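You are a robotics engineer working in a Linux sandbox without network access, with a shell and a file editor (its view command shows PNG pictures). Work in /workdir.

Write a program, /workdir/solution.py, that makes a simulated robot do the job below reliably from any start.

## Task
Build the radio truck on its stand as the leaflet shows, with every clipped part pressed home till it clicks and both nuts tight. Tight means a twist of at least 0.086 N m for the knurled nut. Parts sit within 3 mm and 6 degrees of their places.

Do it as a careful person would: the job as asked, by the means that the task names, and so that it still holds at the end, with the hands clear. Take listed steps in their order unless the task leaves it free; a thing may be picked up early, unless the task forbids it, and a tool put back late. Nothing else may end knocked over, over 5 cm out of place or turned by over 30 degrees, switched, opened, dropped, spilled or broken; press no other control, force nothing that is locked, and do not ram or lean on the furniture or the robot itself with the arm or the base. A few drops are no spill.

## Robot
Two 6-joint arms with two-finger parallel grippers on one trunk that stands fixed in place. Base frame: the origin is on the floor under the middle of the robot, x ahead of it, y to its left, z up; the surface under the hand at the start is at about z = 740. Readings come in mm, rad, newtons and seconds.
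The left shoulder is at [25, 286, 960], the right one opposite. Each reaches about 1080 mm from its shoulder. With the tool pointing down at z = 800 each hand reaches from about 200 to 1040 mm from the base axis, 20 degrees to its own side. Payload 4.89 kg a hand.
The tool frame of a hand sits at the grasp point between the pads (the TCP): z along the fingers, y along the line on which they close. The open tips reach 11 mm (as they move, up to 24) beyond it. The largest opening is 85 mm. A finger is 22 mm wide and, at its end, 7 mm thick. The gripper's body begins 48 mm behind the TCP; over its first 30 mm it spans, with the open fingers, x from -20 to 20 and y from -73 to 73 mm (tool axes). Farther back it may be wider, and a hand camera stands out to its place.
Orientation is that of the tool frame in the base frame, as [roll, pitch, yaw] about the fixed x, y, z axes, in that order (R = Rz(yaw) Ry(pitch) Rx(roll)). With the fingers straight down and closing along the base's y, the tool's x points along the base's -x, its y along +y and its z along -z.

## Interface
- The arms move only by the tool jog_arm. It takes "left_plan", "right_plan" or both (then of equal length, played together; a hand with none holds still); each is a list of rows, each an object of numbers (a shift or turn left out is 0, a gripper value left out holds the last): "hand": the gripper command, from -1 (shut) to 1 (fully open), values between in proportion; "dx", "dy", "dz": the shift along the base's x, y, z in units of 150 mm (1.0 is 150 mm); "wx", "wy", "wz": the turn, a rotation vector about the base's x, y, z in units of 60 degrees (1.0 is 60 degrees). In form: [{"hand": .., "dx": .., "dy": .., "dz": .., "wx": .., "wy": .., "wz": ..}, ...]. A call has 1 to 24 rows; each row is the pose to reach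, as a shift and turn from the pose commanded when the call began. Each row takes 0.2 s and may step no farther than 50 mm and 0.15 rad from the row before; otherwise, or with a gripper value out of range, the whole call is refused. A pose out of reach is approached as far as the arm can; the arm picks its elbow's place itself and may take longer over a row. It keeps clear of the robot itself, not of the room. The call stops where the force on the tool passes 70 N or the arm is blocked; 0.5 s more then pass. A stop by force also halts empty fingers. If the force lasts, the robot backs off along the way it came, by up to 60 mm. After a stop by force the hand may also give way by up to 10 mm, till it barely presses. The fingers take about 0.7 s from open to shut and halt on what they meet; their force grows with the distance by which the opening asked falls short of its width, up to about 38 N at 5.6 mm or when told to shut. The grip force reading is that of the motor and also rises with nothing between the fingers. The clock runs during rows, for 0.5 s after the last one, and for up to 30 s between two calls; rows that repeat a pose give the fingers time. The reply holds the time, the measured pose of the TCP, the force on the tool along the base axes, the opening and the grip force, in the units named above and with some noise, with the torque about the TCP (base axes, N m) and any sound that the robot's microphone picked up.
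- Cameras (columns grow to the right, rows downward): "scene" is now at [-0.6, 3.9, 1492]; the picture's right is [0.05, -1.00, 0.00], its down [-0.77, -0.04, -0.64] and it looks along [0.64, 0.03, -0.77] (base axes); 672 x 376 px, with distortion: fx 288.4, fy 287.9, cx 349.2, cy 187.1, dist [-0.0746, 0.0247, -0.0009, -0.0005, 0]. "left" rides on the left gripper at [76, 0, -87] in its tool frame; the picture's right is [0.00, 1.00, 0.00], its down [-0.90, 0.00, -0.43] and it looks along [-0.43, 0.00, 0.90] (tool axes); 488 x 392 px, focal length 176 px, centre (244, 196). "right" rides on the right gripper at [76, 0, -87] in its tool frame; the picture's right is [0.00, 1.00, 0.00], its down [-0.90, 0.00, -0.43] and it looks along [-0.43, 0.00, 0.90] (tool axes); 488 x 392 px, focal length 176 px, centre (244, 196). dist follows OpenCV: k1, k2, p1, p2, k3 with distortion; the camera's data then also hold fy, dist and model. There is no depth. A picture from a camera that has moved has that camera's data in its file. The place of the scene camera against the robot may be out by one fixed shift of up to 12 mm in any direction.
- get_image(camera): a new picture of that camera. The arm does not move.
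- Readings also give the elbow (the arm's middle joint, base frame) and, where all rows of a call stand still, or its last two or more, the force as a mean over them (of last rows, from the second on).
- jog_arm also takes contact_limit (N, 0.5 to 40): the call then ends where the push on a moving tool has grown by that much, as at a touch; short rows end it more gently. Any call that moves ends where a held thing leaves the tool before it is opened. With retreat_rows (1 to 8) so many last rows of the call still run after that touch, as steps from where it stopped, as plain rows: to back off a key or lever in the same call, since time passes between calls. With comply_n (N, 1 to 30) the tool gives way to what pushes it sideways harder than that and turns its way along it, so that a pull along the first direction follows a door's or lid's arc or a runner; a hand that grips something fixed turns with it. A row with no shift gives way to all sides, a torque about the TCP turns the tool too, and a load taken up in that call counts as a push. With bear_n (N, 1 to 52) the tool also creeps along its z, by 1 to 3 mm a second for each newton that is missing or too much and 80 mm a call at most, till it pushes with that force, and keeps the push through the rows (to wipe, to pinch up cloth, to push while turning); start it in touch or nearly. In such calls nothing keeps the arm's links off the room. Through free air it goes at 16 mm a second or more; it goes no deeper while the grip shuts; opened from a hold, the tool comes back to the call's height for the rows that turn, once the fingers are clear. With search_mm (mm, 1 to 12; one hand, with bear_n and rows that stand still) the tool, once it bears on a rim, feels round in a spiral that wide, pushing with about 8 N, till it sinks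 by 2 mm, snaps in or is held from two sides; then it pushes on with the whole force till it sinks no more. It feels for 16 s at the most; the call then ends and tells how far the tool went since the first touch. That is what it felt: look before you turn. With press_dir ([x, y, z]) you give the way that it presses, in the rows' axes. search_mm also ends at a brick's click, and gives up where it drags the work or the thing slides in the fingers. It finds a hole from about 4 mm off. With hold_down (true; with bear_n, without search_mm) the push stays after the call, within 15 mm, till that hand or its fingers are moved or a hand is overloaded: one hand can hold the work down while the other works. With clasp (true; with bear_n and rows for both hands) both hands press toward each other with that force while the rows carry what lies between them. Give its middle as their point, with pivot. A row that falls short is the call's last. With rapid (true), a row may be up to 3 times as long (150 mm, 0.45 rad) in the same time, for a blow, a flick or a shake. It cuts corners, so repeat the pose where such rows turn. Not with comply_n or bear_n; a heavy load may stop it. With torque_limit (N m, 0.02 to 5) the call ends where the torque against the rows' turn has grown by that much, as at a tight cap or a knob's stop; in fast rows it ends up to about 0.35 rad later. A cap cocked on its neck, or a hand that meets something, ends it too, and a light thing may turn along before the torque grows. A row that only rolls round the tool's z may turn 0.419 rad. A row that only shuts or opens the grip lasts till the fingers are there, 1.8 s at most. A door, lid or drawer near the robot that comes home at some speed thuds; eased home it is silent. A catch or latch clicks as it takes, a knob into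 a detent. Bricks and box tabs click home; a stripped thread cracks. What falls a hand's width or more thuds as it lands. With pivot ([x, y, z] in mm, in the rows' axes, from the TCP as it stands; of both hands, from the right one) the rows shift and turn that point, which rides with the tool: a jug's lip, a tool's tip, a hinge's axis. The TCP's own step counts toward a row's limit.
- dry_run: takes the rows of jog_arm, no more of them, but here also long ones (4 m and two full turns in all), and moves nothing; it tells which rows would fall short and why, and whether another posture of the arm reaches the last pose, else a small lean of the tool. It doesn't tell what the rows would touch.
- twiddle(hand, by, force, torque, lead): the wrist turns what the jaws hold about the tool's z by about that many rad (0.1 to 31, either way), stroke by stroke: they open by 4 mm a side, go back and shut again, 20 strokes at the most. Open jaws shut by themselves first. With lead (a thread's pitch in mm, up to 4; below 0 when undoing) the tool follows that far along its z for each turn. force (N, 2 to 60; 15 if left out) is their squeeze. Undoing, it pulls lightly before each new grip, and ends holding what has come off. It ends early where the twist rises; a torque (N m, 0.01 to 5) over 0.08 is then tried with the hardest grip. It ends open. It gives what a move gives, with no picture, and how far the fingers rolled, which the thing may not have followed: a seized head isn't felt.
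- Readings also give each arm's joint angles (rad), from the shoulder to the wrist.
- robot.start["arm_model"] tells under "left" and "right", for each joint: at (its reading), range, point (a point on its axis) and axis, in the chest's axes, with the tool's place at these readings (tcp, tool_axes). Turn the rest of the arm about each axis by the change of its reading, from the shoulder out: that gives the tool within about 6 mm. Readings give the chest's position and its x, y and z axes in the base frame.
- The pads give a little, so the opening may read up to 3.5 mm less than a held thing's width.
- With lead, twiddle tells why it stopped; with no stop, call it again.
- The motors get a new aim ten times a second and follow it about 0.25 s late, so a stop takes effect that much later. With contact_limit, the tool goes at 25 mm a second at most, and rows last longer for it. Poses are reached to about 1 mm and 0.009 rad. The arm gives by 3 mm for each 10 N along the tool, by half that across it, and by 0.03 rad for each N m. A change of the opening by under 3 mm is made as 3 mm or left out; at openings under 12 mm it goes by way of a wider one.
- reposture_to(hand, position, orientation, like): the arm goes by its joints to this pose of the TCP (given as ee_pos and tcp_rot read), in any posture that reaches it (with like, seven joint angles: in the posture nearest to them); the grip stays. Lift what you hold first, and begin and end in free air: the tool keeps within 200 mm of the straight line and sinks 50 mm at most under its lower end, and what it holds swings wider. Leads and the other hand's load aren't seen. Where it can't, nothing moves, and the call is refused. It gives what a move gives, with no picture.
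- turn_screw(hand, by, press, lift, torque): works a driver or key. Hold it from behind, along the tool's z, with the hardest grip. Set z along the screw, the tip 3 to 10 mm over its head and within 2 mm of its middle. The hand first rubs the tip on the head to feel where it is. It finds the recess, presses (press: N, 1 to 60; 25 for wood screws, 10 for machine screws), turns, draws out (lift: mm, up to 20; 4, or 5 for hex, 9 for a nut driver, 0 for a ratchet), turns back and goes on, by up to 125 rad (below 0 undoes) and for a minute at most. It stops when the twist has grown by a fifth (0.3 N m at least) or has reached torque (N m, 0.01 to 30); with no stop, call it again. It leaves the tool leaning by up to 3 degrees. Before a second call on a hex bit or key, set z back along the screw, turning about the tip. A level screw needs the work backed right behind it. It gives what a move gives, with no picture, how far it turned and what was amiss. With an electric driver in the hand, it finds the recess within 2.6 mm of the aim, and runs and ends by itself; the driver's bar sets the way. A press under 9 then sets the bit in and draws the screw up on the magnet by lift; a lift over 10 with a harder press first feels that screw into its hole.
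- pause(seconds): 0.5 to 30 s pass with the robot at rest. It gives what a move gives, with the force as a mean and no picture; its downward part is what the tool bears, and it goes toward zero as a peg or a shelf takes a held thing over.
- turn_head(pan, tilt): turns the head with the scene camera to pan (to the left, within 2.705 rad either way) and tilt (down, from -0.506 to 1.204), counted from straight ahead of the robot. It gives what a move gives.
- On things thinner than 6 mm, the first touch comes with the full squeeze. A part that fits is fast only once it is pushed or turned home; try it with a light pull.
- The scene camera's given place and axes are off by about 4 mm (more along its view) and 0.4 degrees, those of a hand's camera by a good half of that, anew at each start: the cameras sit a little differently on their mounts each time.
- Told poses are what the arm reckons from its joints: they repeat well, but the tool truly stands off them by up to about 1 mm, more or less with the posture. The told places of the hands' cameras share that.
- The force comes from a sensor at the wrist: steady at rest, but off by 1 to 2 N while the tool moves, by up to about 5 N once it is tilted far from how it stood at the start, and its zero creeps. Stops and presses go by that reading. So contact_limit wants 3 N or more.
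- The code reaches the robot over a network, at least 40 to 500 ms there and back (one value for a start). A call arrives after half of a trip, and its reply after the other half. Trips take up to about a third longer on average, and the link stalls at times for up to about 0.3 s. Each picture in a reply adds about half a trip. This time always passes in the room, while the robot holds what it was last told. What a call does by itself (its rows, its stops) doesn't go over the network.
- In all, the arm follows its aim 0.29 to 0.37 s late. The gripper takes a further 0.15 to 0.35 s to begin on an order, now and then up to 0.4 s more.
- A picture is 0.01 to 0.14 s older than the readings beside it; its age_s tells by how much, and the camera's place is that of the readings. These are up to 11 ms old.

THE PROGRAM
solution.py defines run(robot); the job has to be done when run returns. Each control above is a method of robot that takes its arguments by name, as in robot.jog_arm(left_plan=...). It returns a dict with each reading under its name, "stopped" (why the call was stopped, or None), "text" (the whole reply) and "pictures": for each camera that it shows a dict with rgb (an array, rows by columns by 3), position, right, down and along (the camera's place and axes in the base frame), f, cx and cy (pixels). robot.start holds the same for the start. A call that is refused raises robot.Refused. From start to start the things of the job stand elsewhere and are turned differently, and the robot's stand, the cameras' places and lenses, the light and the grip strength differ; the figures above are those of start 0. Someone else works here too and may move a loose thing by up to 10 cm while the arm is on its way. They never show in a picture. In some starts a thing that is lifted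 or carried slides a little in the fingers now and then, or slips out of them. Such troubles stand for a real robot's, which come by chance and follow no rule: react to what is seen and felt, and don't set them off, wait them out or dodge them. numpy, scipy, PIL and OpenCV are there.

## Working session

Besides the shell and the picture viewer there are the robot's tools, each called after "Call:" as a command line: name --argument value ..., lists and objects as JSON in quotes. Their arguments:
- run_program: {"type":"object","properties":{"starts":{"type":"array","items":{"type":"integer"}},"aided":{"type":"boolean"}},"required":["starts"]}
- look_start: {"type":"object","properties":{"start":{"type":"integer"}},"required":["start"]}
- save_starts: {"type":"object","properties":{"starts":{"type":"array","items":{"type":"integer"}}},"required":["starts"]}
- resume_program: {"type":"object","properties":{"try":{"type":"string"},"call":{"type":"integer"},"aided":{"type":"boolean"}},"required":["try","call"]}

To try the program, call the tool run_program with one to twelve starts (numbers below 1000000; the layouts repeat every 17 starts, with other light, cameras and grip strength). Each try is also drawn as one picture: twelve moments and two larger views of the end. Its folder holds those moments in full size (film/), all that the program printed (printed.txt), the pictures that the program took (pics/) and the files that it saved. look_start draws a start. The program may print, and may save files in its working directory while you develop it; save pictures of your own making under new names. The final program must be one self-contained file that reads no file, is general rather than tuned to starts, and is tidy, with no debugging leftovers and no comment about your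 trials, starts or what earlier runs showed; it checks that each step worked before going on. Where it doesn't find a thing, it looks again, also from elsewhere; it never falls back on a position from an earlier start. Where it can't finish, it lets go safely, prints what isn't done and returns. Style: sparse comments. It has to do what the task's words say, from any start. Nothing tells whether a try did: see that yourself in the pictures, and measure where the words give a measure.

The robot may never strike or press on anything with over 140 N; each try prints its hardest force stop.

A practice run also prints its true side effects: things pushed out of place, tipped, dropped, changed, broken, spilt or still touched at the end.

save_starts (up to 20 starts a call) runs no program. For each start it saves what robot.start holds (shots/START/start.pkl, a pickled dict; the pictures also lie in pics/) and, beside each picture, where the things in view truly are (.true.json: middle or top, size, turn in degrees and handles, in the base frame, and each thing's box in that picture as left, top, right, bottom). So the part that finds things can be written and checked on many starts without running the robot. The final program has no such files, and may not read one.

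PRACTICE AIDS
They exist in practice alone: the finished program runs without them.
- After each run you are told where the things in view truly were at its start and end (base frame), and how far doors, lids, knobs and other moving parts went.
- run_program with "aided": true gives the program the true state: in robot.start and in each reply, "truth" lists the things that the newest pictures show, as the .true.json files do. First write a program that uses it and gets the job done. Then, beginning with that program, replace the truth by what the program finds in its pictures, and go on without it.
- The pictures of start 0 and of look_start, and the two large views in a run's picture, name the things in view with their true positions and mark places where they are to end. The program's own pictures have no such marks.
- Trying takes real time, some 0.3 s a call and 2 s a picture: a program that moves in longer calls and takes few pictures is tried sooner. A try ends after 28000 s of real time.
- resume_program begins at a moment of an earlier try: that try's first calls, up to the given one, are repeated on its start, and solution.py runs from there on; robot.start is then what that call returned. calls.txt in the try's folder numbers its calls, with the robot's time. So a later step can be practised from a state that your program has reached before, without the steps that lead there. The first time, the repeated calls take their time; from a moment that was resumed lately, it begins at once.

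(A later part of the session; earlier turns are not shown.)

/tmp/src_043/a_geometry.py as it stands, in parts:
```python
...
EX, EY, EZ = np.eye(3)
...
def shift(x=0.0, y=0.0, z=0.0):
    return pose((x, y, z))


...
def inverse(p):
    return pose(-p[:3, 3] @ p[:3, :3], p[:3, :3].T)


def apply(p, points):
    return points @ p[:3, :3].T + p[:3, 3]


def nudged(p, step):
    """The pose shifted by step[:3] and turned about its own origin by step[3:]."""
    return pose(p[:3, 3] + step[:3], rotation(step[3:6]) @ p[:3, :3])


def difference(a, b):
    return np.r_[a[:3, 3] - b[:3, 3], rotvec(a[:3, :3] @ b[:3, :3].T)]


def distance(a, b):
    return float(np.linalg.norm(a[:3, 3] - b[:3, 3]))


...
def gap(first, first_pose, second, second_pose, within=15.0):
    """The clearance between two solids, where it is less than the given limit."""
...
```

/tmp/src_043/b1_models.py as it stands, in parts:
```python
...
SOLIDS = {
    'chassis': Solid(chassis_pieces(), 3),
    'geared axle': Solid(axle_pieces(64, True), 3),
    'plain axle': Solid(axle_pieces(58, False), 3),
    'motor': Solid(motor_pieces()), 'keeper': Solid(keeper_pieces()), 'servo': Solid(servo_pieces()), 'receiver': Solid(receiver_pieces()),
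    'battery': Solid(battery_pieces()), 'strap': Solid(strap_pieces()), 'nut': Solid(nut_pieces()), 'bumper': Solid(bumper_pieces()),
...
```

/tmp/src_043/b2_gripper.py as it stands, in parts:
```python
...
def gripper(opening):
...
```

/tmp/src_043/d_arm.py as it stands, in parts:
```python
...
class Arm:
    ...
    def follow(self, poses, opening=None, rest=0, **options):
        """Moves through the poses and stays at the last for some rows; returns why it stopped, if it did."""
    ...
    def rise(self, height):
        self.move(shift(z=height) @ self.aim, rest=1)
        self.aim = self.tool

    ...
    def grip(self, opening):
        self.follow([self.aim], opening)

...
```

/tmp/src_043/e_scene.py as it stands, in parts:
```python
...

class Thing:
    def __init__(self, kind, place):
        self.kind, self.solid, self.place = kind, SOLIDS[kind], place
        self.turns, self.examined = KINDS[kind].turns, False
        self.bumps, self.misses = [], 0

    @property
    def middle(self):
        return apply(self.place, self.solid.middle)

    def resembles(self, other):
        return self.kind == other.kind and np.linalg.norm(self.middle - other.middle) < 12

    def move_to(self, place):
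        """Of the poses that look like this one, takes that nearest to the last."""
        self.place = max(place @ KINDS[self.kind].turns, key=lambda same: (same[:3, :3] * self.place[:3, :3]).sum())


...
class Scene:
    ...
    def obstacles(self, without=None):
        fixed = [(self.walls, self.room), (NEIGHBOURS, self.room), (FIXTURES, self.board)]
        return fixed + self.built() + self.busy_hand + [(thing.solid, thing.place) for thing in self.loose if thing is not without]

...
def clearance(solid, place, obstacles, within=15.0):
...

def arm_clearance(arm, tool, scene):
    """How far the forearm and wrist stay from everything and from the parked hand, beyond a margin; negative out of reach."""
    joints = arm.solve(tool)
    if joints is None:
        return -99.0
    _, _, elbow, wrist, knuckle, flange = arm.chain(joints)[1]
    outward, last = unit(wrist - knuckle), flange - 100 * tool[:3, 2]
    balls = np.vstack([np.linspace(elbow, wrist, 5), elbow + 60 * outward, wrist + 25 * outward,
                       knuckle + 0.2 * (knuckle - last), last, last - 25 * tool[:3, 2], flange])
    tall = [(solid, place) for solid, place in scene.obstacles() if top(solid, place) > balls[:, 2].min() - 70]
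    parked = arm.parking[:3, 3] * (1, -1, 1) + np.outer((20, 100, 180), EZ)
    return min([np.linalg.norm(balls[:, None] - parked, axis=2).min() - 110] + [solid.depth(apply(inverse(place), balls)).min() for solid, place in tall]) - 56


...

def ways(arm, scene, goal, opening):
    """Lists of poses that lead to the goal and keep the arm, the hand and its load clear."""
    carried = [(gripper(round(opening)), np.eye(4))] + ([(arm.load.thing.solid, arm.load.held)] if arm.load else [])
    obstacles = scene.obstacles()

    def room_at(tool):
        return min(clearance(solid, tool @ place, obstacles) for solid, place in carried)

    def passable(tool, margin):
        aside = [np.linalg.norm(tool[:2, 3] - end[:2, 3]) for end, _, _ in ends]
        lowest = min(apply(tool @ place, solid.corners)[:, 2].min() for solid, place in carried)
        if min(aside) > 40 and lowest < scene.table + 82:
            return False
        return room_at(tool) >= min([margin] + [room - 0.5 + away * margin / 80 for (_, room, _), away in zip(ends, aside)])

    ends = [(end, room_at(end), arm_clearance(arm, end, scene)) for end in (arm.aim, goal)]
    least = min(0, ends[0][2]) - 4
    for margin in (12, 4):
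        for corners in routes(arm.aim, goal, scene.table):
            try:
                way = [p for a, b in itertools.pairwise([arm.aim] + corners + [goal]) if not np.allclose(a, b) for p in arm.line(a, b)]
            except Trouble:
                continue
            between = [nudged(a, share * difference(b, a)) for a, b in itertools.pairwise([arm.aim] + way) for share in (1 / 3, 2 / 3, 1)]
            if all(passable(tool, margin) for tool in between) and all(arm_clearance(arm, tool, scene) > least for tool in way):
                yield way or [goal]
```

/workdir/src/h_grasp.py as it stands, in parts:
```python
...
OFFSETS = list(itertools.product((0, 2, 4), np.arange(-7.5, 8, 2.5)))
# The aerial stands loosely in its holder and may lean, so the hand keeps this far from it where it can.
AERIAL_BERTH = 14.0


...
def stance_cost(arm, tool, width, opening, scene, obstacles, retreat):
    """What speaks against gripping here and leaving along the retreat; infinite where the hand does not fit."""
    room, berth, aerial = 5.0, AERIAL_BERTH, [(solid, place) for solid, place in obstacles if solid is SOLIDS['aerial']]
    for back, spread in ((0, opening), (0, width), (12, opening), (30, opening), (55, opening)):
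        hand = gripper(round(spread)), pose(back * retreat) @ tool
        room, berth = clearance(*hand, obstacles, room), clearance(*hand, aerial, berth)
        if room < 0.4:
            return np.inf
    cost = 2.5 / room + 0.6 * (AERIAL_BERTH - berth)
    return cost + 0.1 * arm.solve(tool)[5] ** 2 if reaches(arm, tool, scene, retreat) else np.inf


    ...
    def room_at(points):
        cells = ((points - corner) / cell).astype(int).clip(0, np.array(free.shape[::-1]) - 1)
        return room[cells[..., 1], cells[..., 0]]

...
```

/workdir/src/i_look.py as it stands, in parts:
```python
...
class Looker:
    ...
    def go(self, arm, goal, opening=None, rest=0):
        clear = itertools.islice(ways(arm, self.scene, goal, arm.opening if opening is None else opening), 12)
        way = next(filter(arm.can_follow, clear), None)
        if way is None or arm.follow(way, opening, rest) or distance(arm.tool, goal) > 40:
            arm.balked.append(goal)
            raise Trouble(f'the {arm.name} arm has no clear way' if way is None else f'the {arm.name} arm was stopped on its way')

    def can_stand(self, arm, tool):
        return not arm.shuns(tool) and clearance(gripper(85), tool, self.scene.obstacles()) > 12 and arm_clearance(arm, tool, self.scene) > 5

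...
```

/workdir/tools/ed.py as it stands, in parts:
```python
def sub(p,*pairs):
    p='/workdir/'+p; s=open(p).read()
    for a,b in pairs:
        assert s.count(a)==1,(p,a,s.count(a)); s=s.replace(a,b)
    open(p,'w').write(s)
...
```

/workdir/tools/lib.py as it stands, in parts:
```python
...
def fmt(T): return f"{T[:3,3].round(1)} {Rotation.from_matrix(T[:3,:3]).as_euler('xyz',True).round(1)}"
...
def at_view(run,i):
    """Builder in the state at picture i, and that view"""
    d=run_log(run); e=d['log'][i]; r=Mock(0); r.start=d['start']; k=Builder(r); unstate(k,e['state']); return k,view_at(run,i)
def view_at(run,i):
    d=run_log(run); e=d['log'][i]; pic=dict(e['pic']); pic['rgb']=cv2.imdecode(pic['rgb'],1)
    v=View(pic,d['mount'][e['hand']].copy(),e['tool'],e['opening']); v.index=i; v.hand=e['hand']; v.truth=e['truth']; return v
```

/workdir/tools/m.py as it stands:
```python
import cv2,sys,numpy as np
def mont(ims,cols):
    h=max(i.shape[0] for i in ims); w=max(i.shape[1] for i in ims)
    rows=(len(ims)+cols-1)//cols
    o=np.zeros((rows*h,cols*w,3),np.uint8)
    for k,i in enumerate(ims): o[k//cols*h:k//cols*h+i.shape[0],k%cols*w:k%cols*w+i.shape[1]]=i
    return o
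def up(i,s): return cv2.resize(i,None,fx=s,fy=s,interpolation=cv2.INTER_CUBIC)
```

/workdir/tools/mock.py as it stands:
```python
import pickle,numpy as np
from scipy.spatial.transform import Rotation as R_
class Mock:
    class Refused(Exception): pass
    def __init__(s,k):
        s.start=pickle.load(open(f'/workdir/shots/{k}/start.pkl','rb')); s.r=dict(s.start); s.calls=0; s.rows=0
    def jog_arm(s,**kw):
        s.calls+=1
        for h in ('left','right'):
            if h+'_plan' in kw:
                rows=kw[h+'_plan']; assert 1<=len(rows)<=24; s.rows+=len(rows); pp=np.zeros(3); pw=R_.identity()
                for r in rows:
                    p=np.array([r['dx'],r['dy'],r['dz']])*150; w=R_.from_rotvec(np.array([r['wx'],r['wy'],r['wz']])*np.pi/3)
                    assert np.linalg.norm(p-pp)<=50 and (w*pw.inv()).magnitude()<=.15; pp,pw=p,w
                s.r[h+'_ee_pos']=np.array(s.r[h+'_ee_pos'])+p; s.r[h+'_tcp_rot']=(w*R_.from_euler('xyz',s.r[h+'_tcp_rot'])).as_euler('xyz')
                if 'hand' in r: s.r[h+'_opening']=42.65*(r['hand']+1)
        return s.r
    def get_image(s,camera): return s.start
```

View /workdir/v/a.png

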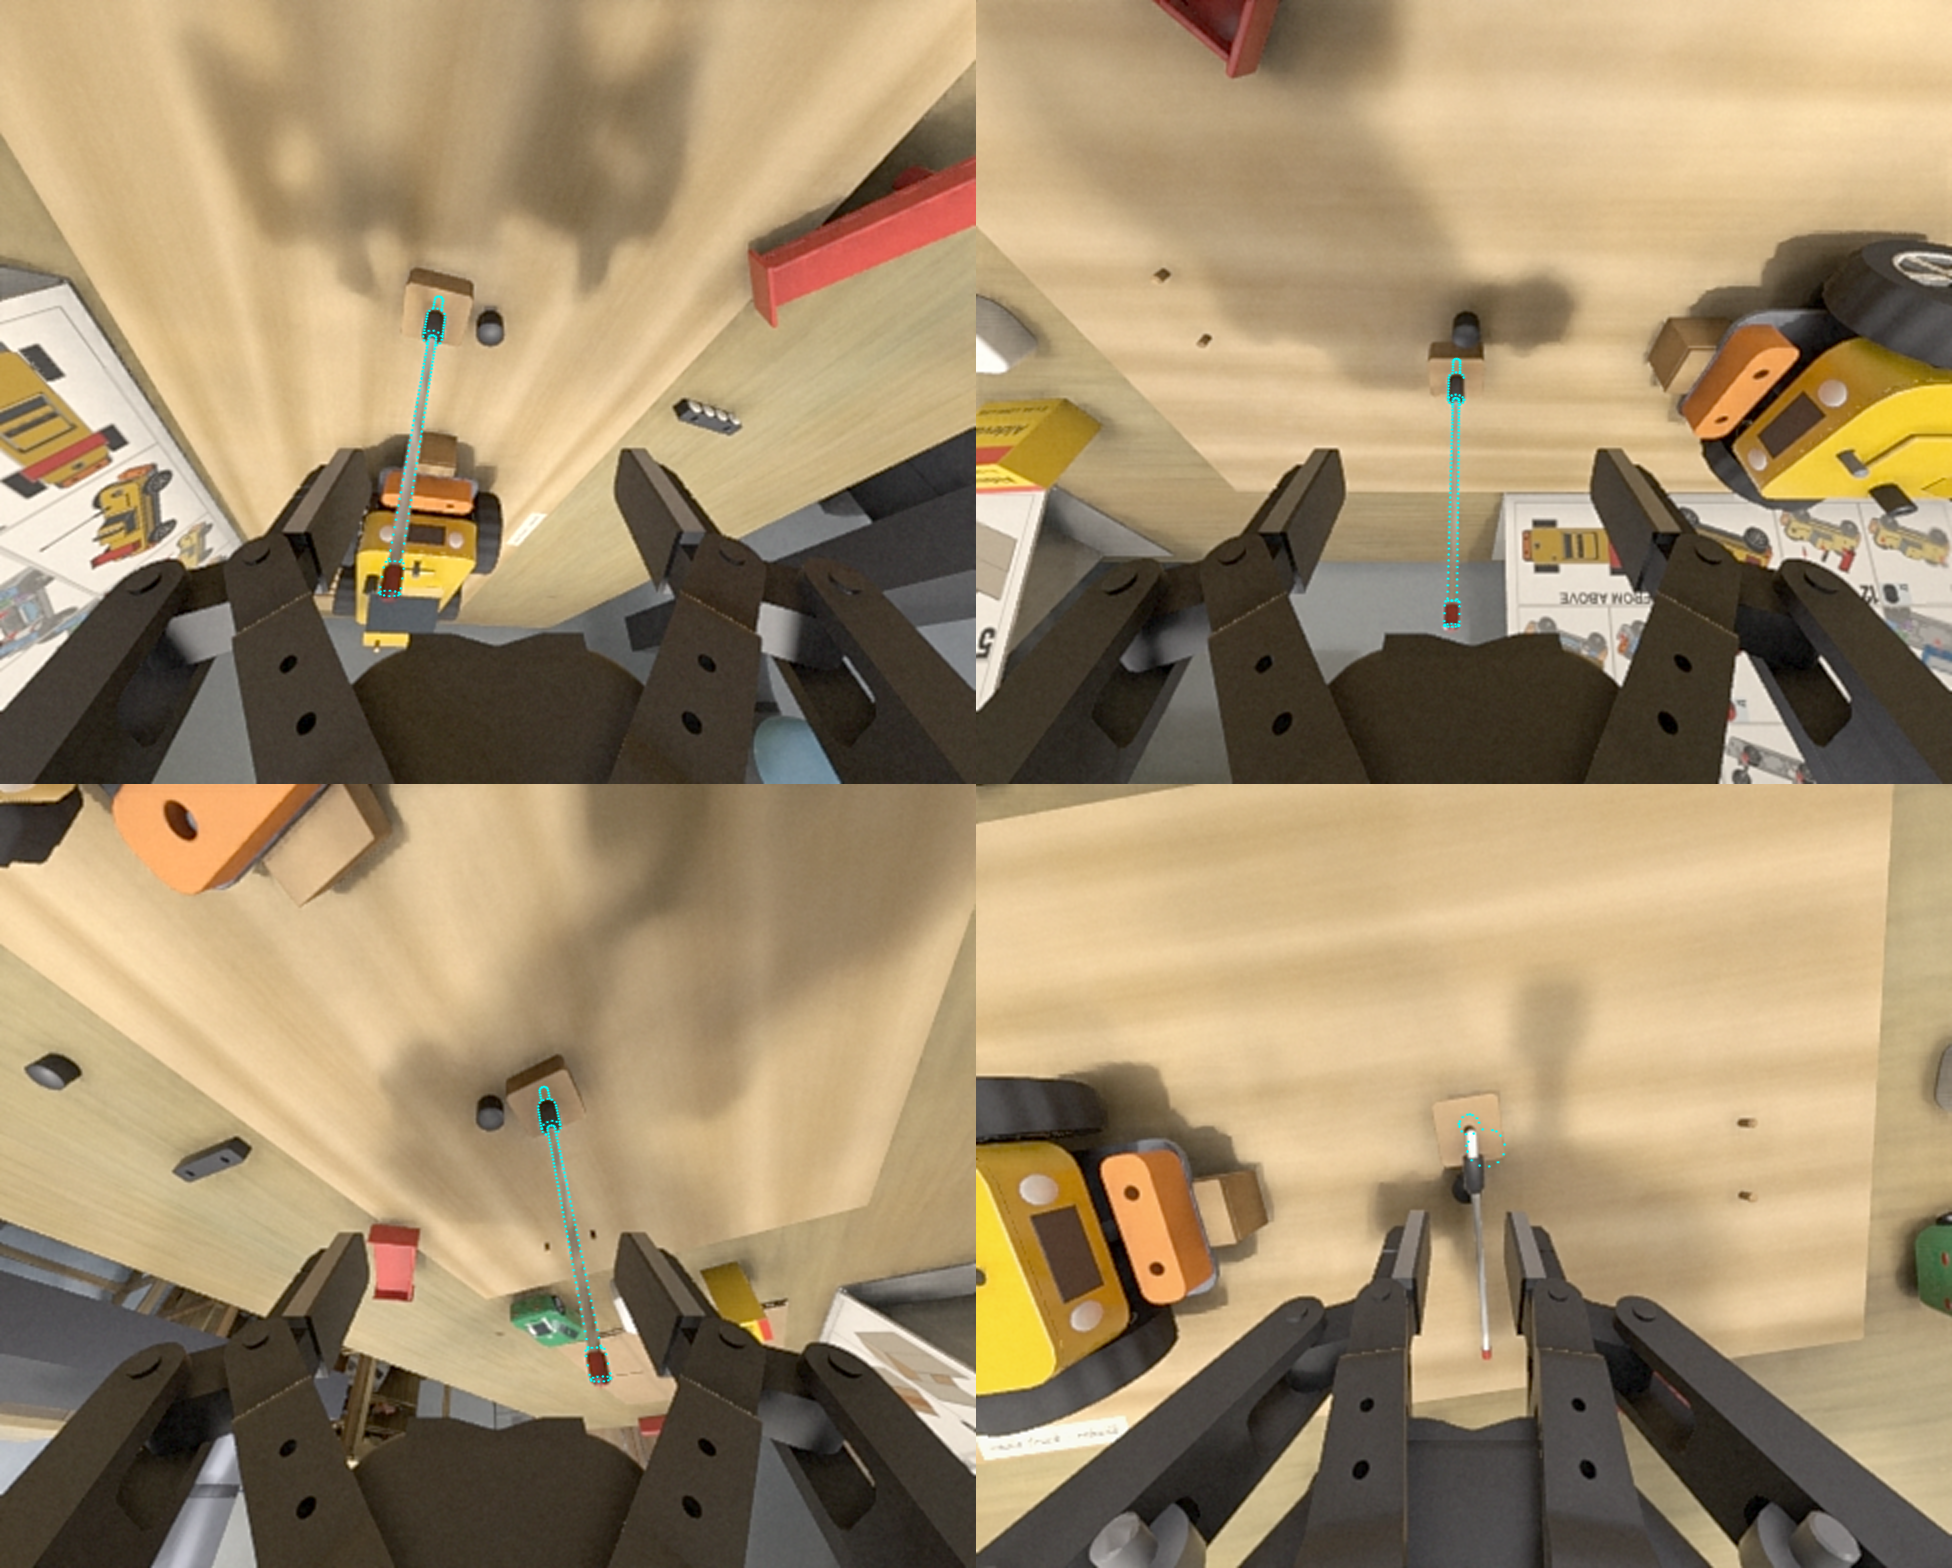

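```bash
cd /workdir; tools/py - <<'E'
from lib import *
k,v=at_view('043_start131',174); sc=k.scene
w=view_at('043_start131',175)
a=[t for t in sc.loose if t.kind=='aerial'][0]
arm=k.arms[1]
way=next(ways(arm,sc,w.tool,28))
for p,q in itertools.pairwise([arm.aim]+way):
  for s in (.33,.67,1):
    t=nudged(p,s*difference(q,p))
    print(fmt(inverse(sc.room)@t),[round(gap(gripper(o),t,a.solid,a.place,60),1) for o in (28,60,85)], apply(inverse(t),apply(a.place,125*EZ)).round(0))
E
```

```text
[248.   -8.4  82. ] [180.   22.  149.9] [-3.7, 1.6, 14.1] [ -0.  26. -18.]
[248.   -8.4  95.7] [180.   22.  149.9] [-3.2, 1.6, 14.1] [ 5. 26. -5.]
[248.   -8.4 109. ] [180.   22.  149.9] [0.4, 1.6, 14.1] [10. 26.  7.]
[248.   -8.5 109. ] [-179.1   21.7  152.7] [-0.7, 1.0, 13.5] [ 9. 27.  7.]
[248.   -8.7 109. ] [-178.2   21.4  155.5] [-1.5, 0.3, 12.7] [ 7. 27.  7.]
[248.   -8.9 109. ] [-177.3   21.1  158.2] [-1.8, -0.2, 12.2] [ 6. 27.  7.]
[248.   -9.1 109. ] [-176.5   20.7  161. ] [-2.0, -0.7, 11.6] [ 5. 28.  7.]
[248.   -9.2 109. ] [-175.7   20.3  163.8] [-1.6, -1.1, 11.4] [ 4. 28.  7.]
[248.   -9.4 109. ] [-174.9   19.9  166.4] [-1.3, -1.5, 11.0] [ 2. 28.  7.]
[248.   -9.6 109. ] [-174.2   19.5  169.1] [-1.1, -1.8, 10.6] [ 1. 29.  7.]
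[248.   -9.8 109. ] [-173.5   19.   171.9] [-0.9, -2.0, 10.5] [-0. 29.  7.]
[248.   -9.9 109. ] [-172.8   18.5  174.5] [-0.8, -2.2, 10.3] [-1. 29.  7.]
[248.  -10.1 109. ] [-172.2   18.   177.2] [-0.7, -2.3, 10.2] [-3. 29.  8.]
[248.  -10.3 109. ] [-171.6   17.4  179.9] [-0.7, -2.3, 10.1] [-4. 29.  8.]
[248.  -10.4 109. ] [-171.    16.9 -177.5] [-0.7, -2.3, 10.0] [-5. 29.  8.]
[248.  -10.6 109. ] [-170.5   16.3 -174.9] [-0.8, -2.2, 10.0] [-7. 29.  8.]
[248.  -10.8 109. ] [-170.    15.7 -172.2] [-0.3, -2.1, 10.1] [-8. 29.  8.]
[248. -11. 109.] [-169.5   15.2 -169.6] [-0.1, -1.9, 10.2] [-9. 28.  8.]
[248.  -11.1 109. ] [-169.1   14.6 -167. ] [0.5, -1.7, 10.4] [-11.  28.   8.]
[248.  -11.3 109. ] [-168.7   14.  -164.4] [1.2, -1.1, 10.7] [-12.  28.   8.]
[248.  -11.5 109. ] [-168.4   13.4 -161.8] [2.4, -0.9, 11.1] [-13.  27.   8.]
[248.  -11.7 109. ] [-168.1   12.8 -159.3] [3.4, -0.2, 11.4] [-15.  27.   8.]
[248.  -11.8 109. ] [-167.8   12.2 -156.6] [3.4, 1.2, 11.6] [-16.  26.   8.]
[248. -12. 109.] [-167.5   11.5 -154.1] [3.8, 1.9, 12.2] [-17.  26.   8.]
[248.  -12.2 109. ] [-167.3   10.9 -151.6] [4.1, 3.2, 12.8] [-18.  25.   8.]
[248.  -12.4 109. ] [-167.1   10.3 -148.9] [5.0, 4.3, 13.5] [-20.  24.   9.]
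[248.  -12.5 109. ] [-166.9    9.7 -146.4] [5.5, 5.5, 13.8] [-21.  23.   9.]
[248.  -12.7 109. ] [-166.8    9.1 -143.9] [6.0, 6.5, 14.6] [-22.  22.   9.]
[248.  -12.9 109. ] [-166.6    8.6 -141.3] [7.1, 7.8, 15.5] [-23.  22.   9.]
[248.  -13.1 109. ] [-166.5    8.  -138.8] [8.2, 8.7, 16.1] [-24.  21.   9.]
[248.  -13.2 109. ] [-166.5    7.4 -136.2] [9.3, 9.9, 16.9] [-25.  20.   9.]
[248.  -13.4 109. ] [-166.4    6.8 -133.6] [10.4, 10.8, 18.0] [-26.  18.   9.]
[248.1 -13.6 109. ] [-166.4    6.3 -131.1] [11.4, 12.0, 18.6] [-27.  17.   9.]
[248.1 -13.8 109. ] [-166.4    5.8 -128.6] [12.4, 12.8, 19.7] [-28.  16.   9.]
[248.1 -13.9 109. ] [-166.4    5.2 -126. ] [13.4, 13.9, 20.6] [-29.  15.   9.]
[248.1 -14.1 109. ] [-166.4    4.7 -123.5] [14.4, 14.8, 21.8] [-29.  14.   9.]
[248.1 -14.3 109. ] [-166.5    4.2 -121. ] [15.4, 15.7, 22.7] [-30.  12.  10.]
[248.1 -14.5 109. ] [-166.6    3.7 -118.3] [16.2, 16.6, 24.0] [-31.  11.  10.]
[248.1 -14.6 109. ] [-166.7    3.2 -115.8] [17.0, 17.3, 24.9] [-31.  10.  10.]
[248.1 -14.8 109. ] [-166.7    2.8 -113.3] [17.8, 18.0, 26.3] [-32.   8.  10.]
[248.1 -15.  109. ] [-166.9    2.3 -110.7] [18.5, 18.7, 27.4] [-32.   7.  10.]
[248.1 -15.1 109. ] [-167.     1.9 -108.1] [19.1, 19.3, 28.9] [-33.   5.  10.]
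[248.1 -15.3 109. ] [-167.1    1.5 -105.6] [19.5, 19.8, 30.0] [-33.   4.  10.]
[248.1 -15.5 109. ] [-167.3    1.1 -103. ] [19.8, 20.5, 31.4] [-33.   2.  10.]
[248.1 -15.7 109. ] [-167.4    0.7 -100.4] [20.1, 21.6, 32.7] [-34.   1.  10.]
[248.1 -15.8 109. ] [-167.6    0.4  -97.9] [20.3, 22.4, 33.9] [-34.  -1.  11.]
[248.1 -16.  109. ] [-167.7    0.   -95.2] [20.4, 23.9, 35.6] [-34.  -2.  11.]
[248.1 -16.2 109. ] [-167.9   -0.3  -92.7] [20.4, 23.9, 36.4] [-34.  -4.  11.]
[248.1 -16.4 109. ] [-168.1   -0.6  -90.1] [20.2, 22.4, 34.9] [-34.  -5.  11.]
[248.1 -16.5 109. ] [-168.3   -0.9  -87.5] [19.8, 21.3, 33.3] [-34.  -7.  11.]
[248.1 -16.7 109. ] [-168.5   -1.2  -84.9] [19.4, 20.5, 31.7] [-33.  -8.  11.]
[248.1 -16.9 109. ] [-168.6   -1.5  -82.4] [19.0, 19.8, 30.2] [-33. -10.  11.]
[248.1 -17.1 109. ] [-168.8   -1.8  -79.7] [18.6, 19.3, 28.6] [-33. -11.  11.]
[248.1 -17.2 109. ] [-169.    -2.   -77.1] [18.2, 18.8, 27.1] [-32. -13.  12.]
[248.1 -17.4 109. ] [-169.2   -2.2  -74.6] [17.8, 18.3, 25.6] [-32. -14.  12.]
[248.1 -17.6 109. ] [-169.4   -2.5  -71.9] [17.4, 17.8, 24.1] [-31. -16.  12.]
[248.1 -17.8 109. ] [-169.5   -2.7  -69.3] [16.7, 17.1, 22.6] [-31. -17.  12.]
[248.1 -17.9 109. ] [-169.7   -2.9  -66.7] [15.9, 16.4, 21.2] [-30. -19.  12.]
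[248.1 -18.1 109. ] [-169.9   -3.1  -64.1] [15.0, 15.6, 19.8] [-29. -20.  12.]
[248.1 -18.3 109. ] [-170.    -3.3  -61.5] [14.2, 14.8, 18.4] [-28. -22.  12.]
[248.1 -18.4 109. ] [-170.2   -3.4  -58.9] [13.4, 13.9, 17.1] [-27. -23.  12.]
[248.1 -18.6 109. ] [-170.4   -3.6  -56.3] [12.6, 12.5, 15.8] [-26. -24.  13.]
[248.1 -18.8 109. ] [-170.5   -3.8  -53.7] [11.8, 11.2, 14.5] [-25. -26.  13.]
[248.1 -19.  109. ] [-170.6   -3.9  -51.1] [10.7, 10.6, 13.3] [-24. -27.  13.]
[248.1 -19.1 109. ] [-170.8   -4.1  -48.4] [9.5, 9.1, 12.1] [-23. -28.  13.]
[248.1 -19.3 109. ] [-170.9   -4.2  -45.8] [8.3, 7.8, 10.9] [-22. -29.  13.]
[248.1 -19.5 109. ] [-171.    -4.4  -43.2] [7.6, 6.6, 9.9] [-21. -30.  13.]
[248.1 -19.7 109. ] [-171.2   -4.5  -40.6] [7.4, 5.6, 8.8] [-19. -31.  13.]
[248.1 -19.8 109. ] [-171.3   -4.6  -38. ] [7.4, 4.3, 7.9] [-18. -32.  14.]
[248.1 -20.  109. ] [-171.4   -4.8  -35.4] [6.9, 2.9, 7.0] [-16. -33.  14.]
[248.1 -20.2 109. ] [-171.5   -4.9  -32.7] [5.7, 1.4, 6.2] [-15. -34.  14.]
[248.1 -20.4 109. ] [-171.6   -5.1  -30.1] [5.5, -0.1, 5.0] [-13. -35.  14.]
[248.1 -20.5 109. ] [-171.7   -5.2  -27.5] [5.5, -1.6, 4.3] [-12. -35.  14.]
[248.1 -20.7 109. ] [-171.8   -5.4  -24.8] [6.1, -2.5, 4.0] [-10. -36.  14.]
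[248.1 -20.9 109. ] [-171.9   -5.5  -22.2] [6.6, -2.8, 3.7] [ -9. -36.  15.]
[248.1 -21.1 109. ] [-172.    -5.7  -19.6] [7.1, -2.7, 3.7] [ -7. -37.  15.]
[248.1 -21.2 109. ] [-172.    -5.8  -17. ] [7.5, -2.3, 3.7] [ -5. -37.  15.]
[248.1 -21.4 109. ] [-172.1   -6.   -14.4] [7.8, -2.0, 3.8] [ -3. -38.  15.]
[248.1 -21.6 109. ] [-172.2   -6.1  -11.8] [8.1, -1.8, 3.9] [ -2. -38.  15.]
[248.1 -21.8 109. ] [-172.3   -6.3   -9.1] [8.3, -1.6, 4.0] [  0. -38.  15.]
[248.1 -21.9 109. ] [-172.3   -6.5   -6.5] [8.4, -1.5, 4.1] [  2. -38.  15.]
[248.1 -22.1 109. ] [-172.4   -6.7   -3.9] [8.4, -1.7, 4.3] [  3. -38.  16.]
[248.1 -22.3 109. ] [-172.5   -6.9   -1.2] [8.3, -1.5, 4.4] [  5. -38.  16.]
[248.1 -22.5 109. ] [-172.6   -7.1    1.4] [8.2, -1.7, 4.6] [  7. -38.  16.]
[248.1 -22.6 109. ] [-172.6   -7.3    3.9] [7.9, -2.2, 4.7] [  9. -38.  16.]
[248.1 -22.8 109. ] [-172.7   -7.5    6.6] [7.5, -1.7, 5.0] [ 11. -37.  16.]
[248.1 -23.  109. ] [-172.8   -7.7    9.2] [7.1, -1.4, 5.1] [ 12. -37.  16.]
[248.1 -23.1 109. ] [-172.9   -8.    11.8] [7.0, 0.3, 5.3] [ 14. -36.  17.]
[248.1 -23.3 109. ] [-173.    -8.2   14.5] [7.0, 1.8, 5.5] [ 16. -36.  17.]
[248.1 -23.5 109. ] [-173.1   -8.5   17.1] [7.7, 3.1, 5.8] [ 17. -35.  17.]
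[248.1 -23.7 109. ] [-173.3   -8.7   19.7] [8.9, 4.5, 6.4] [ 19. -34.  17.]
[248.1 -23.8 109. ] [-173.4   -9.    22.4] [9.1, 6.2, 7.6] [ 21. -33.  17.]
[248.1 -24.  109. ] [-173.5   -9.3   25. ] [8.6, 7.7, 9.0] [ 22. -33.  18.]
[248.1 -24.2 109. ] [-173.7   -9.5   27.6] [8.7, 9.2, 10.3] [ 24. -32.  18.]
[248.1 -24.4 109. ] [-173.9   -9.8   30.3] [10.1, 10.8, 11.6] [ 25. -31.  18.]
[248.1 -24.5 109. ] [-174.   -10.1   32.9] [11.1, 11.8, 12.8] [ 27. -29.  18.]
[248.1 -24.7 109. ] [-174.2  -10.4   35.5] [12.4, 13.1, 13.9] [ 28. -28.  18.]
[248.1 -24.9 109. ] [-174.4  -10.7   38.2] [13.3, 14.1, 15.1] [ 29. -27.  18.]
[248.1 -25.1 109. ] [-174.7  -11.    40.8] [14.5, 15.2, 16.3] [ 31. -26.  19.]
[248.1 -25.2 109. ] [-174.9  -11.3   43.4] [15.5, 16.4, 17.6] [ 32. -24.  19.]
[248.1 -25.4 109. ] [-175.2  -11.6   46.1] [16.3, 17.1, 18.9] [ 33. -23.  19.]
[248.1 -25.6 109. ] [-175.4  -11.9   48.8] [17.3, 18.1, 20.2] [ 34. -21.  19.]
[248.2 -25.8 109. ] [-175.7  -12.2   51.4] [17.9, 18.9, 21.4] [ 35. -20.  19.]
[248.2 -25.9 109. ] [-176.1  -12.5   54.1] [18.6, 19.5, 22.9] [ 36. -18.  20.]
[248.2 -26.1 109. ] [-176.4  -12.8   56.7] [19.4, 20.3, 24.1] [ 37. -16.  20.]
[248.2 -26.3 109. ] [-176.8  -13.1   59.4] [20.1, 21.0, 25.5] [ 38. -15.  20.]
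[248.2 -26.5 109. ] [-177.1  -13.4   62.1] [20.5, 21.5, 27.1] [ 39. -13.  20.]
[248.2 -26.6 109. ] [-177.5  -13.7   64.8] [20.8, 21.7, 28.8] [ 39. -11.  20.]
[248.2 -26.8 109. ] [-178.   -13.9   67.4] [21.2, 22.2, 30.6] [40. -9. 21.]
[248.2 -27.  109. ] [-178.4  -14.2   70.2] [21.6, 22.7, 32.5] [40. -8. 21.]
[248.2 -27.2 109. ] [-178.9  -14.4   72.8] [21.9, 23.6, 34.3] [41. -6. 21.]
[248.2 -27.3 109. ] [-179.3  -14.7   75.5] [22.0, 24.8, 36.2] [41. -4. 21.]
[248.2 -27.5 109. ] [-179.9  -14.9   78.3] [22.2, 26.6, 38.1] [41. -2. 21.]
[248.2 -27.7 109. ] [179.6 -15.1  81. ] [22.2, 27.7, 40.0] [41.  0. 22.]
[248.2 -27.7  97.7] [179.6 -15.1  81. ] [22.4, 28.3, 39.9] [44.  0. 11.]
[248.2 -27.7  86.1] [179.6 -15.1  81. ] [22.5, 28.3, 39.8] [47.  0. -1.]
[248.2 -27.7  74.8] [179.6 -15.1  81. ] [22.3, 28.3, 39.8] [ 50.   0. -11.]
[248.2 -27.7  63.6] [179.6 -15.1  81. ] [22.1, 28.3, 37.3] [ 53.   0. -22.]
[248.2 -27.7  51.9] [179.6 -15.1  81. ] [22.3, 28.3, 35.3] [ 56.   0. -34.]
[248.2 -27.7  40.7] [179.6 -15.1  81. ] [22.4, 28.3, 36.1] [ 59.   0. -44.]
```

```bash
cd /workdir; tools/py - <<'E'
from ed import *
sub('src/h_grasp.py',("""# The aerial stands loosely in its holder and may lean, so the hand keeps this far from it where it can.
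AERIAL_BERTH = 14.0
""",""),("""room, berth, aerial = 5.0, AERIAL_BERTH, [(solid, place) for solid, place in obstacles if solid is SOLIDS['aerial']]""","room, berth = 5.0, 5 + BERTH"),
("clearance(*hand, aerial, berth)","clearance(*hand, aerials(obstacles), berth)"),("0.6 * (AERIAL_BERTH - berth)","0.5 * (5 + BERTH - berth)"))
sub('src/e_scene.py',("""def arm_clearance(arm, tool, scene):""","""def aerials(obstacles):
    return [(solid, place) for solid, place in obstacles if solid is SOLIDS['aerial']]


def fingers_free(tool, obstacles):
    \"\"\"Whether the hand stays well clear at any opening.\"\"\"
    return all(clearance(gripper(opening), tool, obstacles) > 12 for opening in (85, 50, 15))


def arm_clearance(arm, tool, scene):"""),
("""        return min(clearance(solid, tool @ place, obstacles) for solid, place in carried)
""","""        return np.min([(clearance(solid, tool @ place, obstacles), clearance(solid, tool @ place, aerials(obstacles), 15 + BERTH) - BERTH)
                       for solid, place in carried], axis=0)
"""),
("""        return room_at(tool) >= min([margin] + [room - 0.5 + away * margin / 80 for (_, room, _), away in zip(ends, aside)])
""","""        needed = np.min([room - 0.5 + away * margin / 80 for (_, room, _), away in zip(ends, aside)], axis=0)
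        return (room_at(tool) >= np.minimum(needed, margin)).all()
"""),
("""def ways(arm, scene, goal, opening):""","def ways(arm, scene, goal):"),("gripper(round(opening)), np.eye(4))]","gripper(round(arm.opening)), np.eye(4))]"),
("""class Thing:
""","""# The aerial stands loosely and may lean, so it is given so many mm more room than other things.
BERTH = 8.0


class Thing:
"""))
sub('src/i_look.py',("""        clear = itertools.islice(ways(arm, self.scene, goal, arm.opening if opening is None else opening), 12)
        way = next(filter(arm.can_follow, clear), None)
        if way is None or arm.follow(way, opening, rest) or distance(arm.tool, goal) > 40:
""","""        if opening is not None and abs(opening - arm.opening) > 1:
            if lift := next((lift for lift in range(0, 150, 15) if fingers_free(shift(z=lift) @ arm.aim, self.scene.obstacles())), 0):
                arm.rise(lift)
            arm.grip(opening)
        way = next(filter(arm.can_follow, itertools.islice(ways(arm, self.scene, goal), 12)), None)
        if way is None or arm.follow(way, rest=rest) or distance(arm.tool, goal) > 40:
"""),("clearance(gripper(85), tool, self.scene.obstacles()) > 12 and","fingers_free(tool, self.scene.obstacles()) and"))
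E
grep -n "ways(" src/*.py tools/*.py /tmp/plan.py; grep -n "self.go(\|self.travel(" src/*.py; cat tools/mock.py; cat tools/s.sh
```

```text
src/e_scene.py:157:def ways(arm, scene, goal):
src/i_look.py:30:        way = next(filter(arm.can_follow, itertools.islice(ways(arm, self.scene, goal), 12)), None)
src/i_look.py:19:            self.go(arm, arm.parking, WIDEST)
src/i_look.py:23:        self.go(arm, goal, opening, 2)
src/i_look.py:39:        self.travel(arm, tool, WIDEST)
src/j_build.py:27:        self.travel(arm, tool @ shift(z=-40), plan.opening)
src/j_build.py:67:        self.travel(arm, shift(z=height) @ tool)
src/j_build.py:104:                self.go(arm, at_height(tool, scene.table + 250))
src/j_build.py:189:        self.travel(arm, shift(z=35) @ tool, 0)
src/j_build.py:211:        self.travel(arm, shift(z=35) @ tool, 24)
src/j_build.py:239:        self.go(helper, shift(z=15) @ tool, 0, 1)
import pickle,numpy as np
from scipy.spatial.transform import Rotation as R_
class Mock:
    class Refused(Exception): pass
    def __init__(s,k):
        s.start=pickle.load(open(f'/workdir/shots/{k}/start.pkl','rb')); s.r=dict(s.start); s.calls=0; s.rows=0
    def jog_arm(s,**kw):
        s.calls+=1
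        for h in ('left','right'):
            if h+'_plan' in kw:
                rows=kw[h+'_plan']; assert 1<=len(rows)<=24; s.rows+=len(rows); pp=np.zeros(3); pw=R_.identity()
                for r in rows:
                    p=np.array([r['dx'],r['dy'],r['dz']])*150; w=R_.from_rotvec(np.array([r['wx'],r['wy'],r['wz']])*np.pi/3)
                    assert np.linalg.norm(p-pp)<=50 and (w*pw.inv()).magnitude()<=.15; pp,pw=p,w
                s.r[h+'_ee_pos']=np.array(s.r[h+'_ee_pos'])+p; s.r[h+'_tcp_rot']=(w*R_.from_euler('xyz',s.r[h+'_tcp_rot'])).as_euler('xyz')
                if 'hand' in r: s.r[h+'_opening']=42.65*(r['hand']+1)
        return s.r
    def get_image(s,camera): return s.start
#!/bin/bash
# summary of a batch: s.sh RUNNO
for d in /workdir/runs/$1_*; do echo "== ${d##*/} $(tail -1 $d/calls.txt | cut -d' ' -f1-3) $(grep -h 'DONE' $d/notes.txt | cut -c1-120) rolled $(grep -h '] rolled' $d/notes.txt | cut -d' ' -f3 | xargs) surveys $(grep -c SURVEY $d/notes.txt)"; grep -E "!!|\] fast|off aim|heard.*(pop|crack|thud)" $d/notes.txt | cut -c1-${W:-130} | head -${N:-14}; done
```

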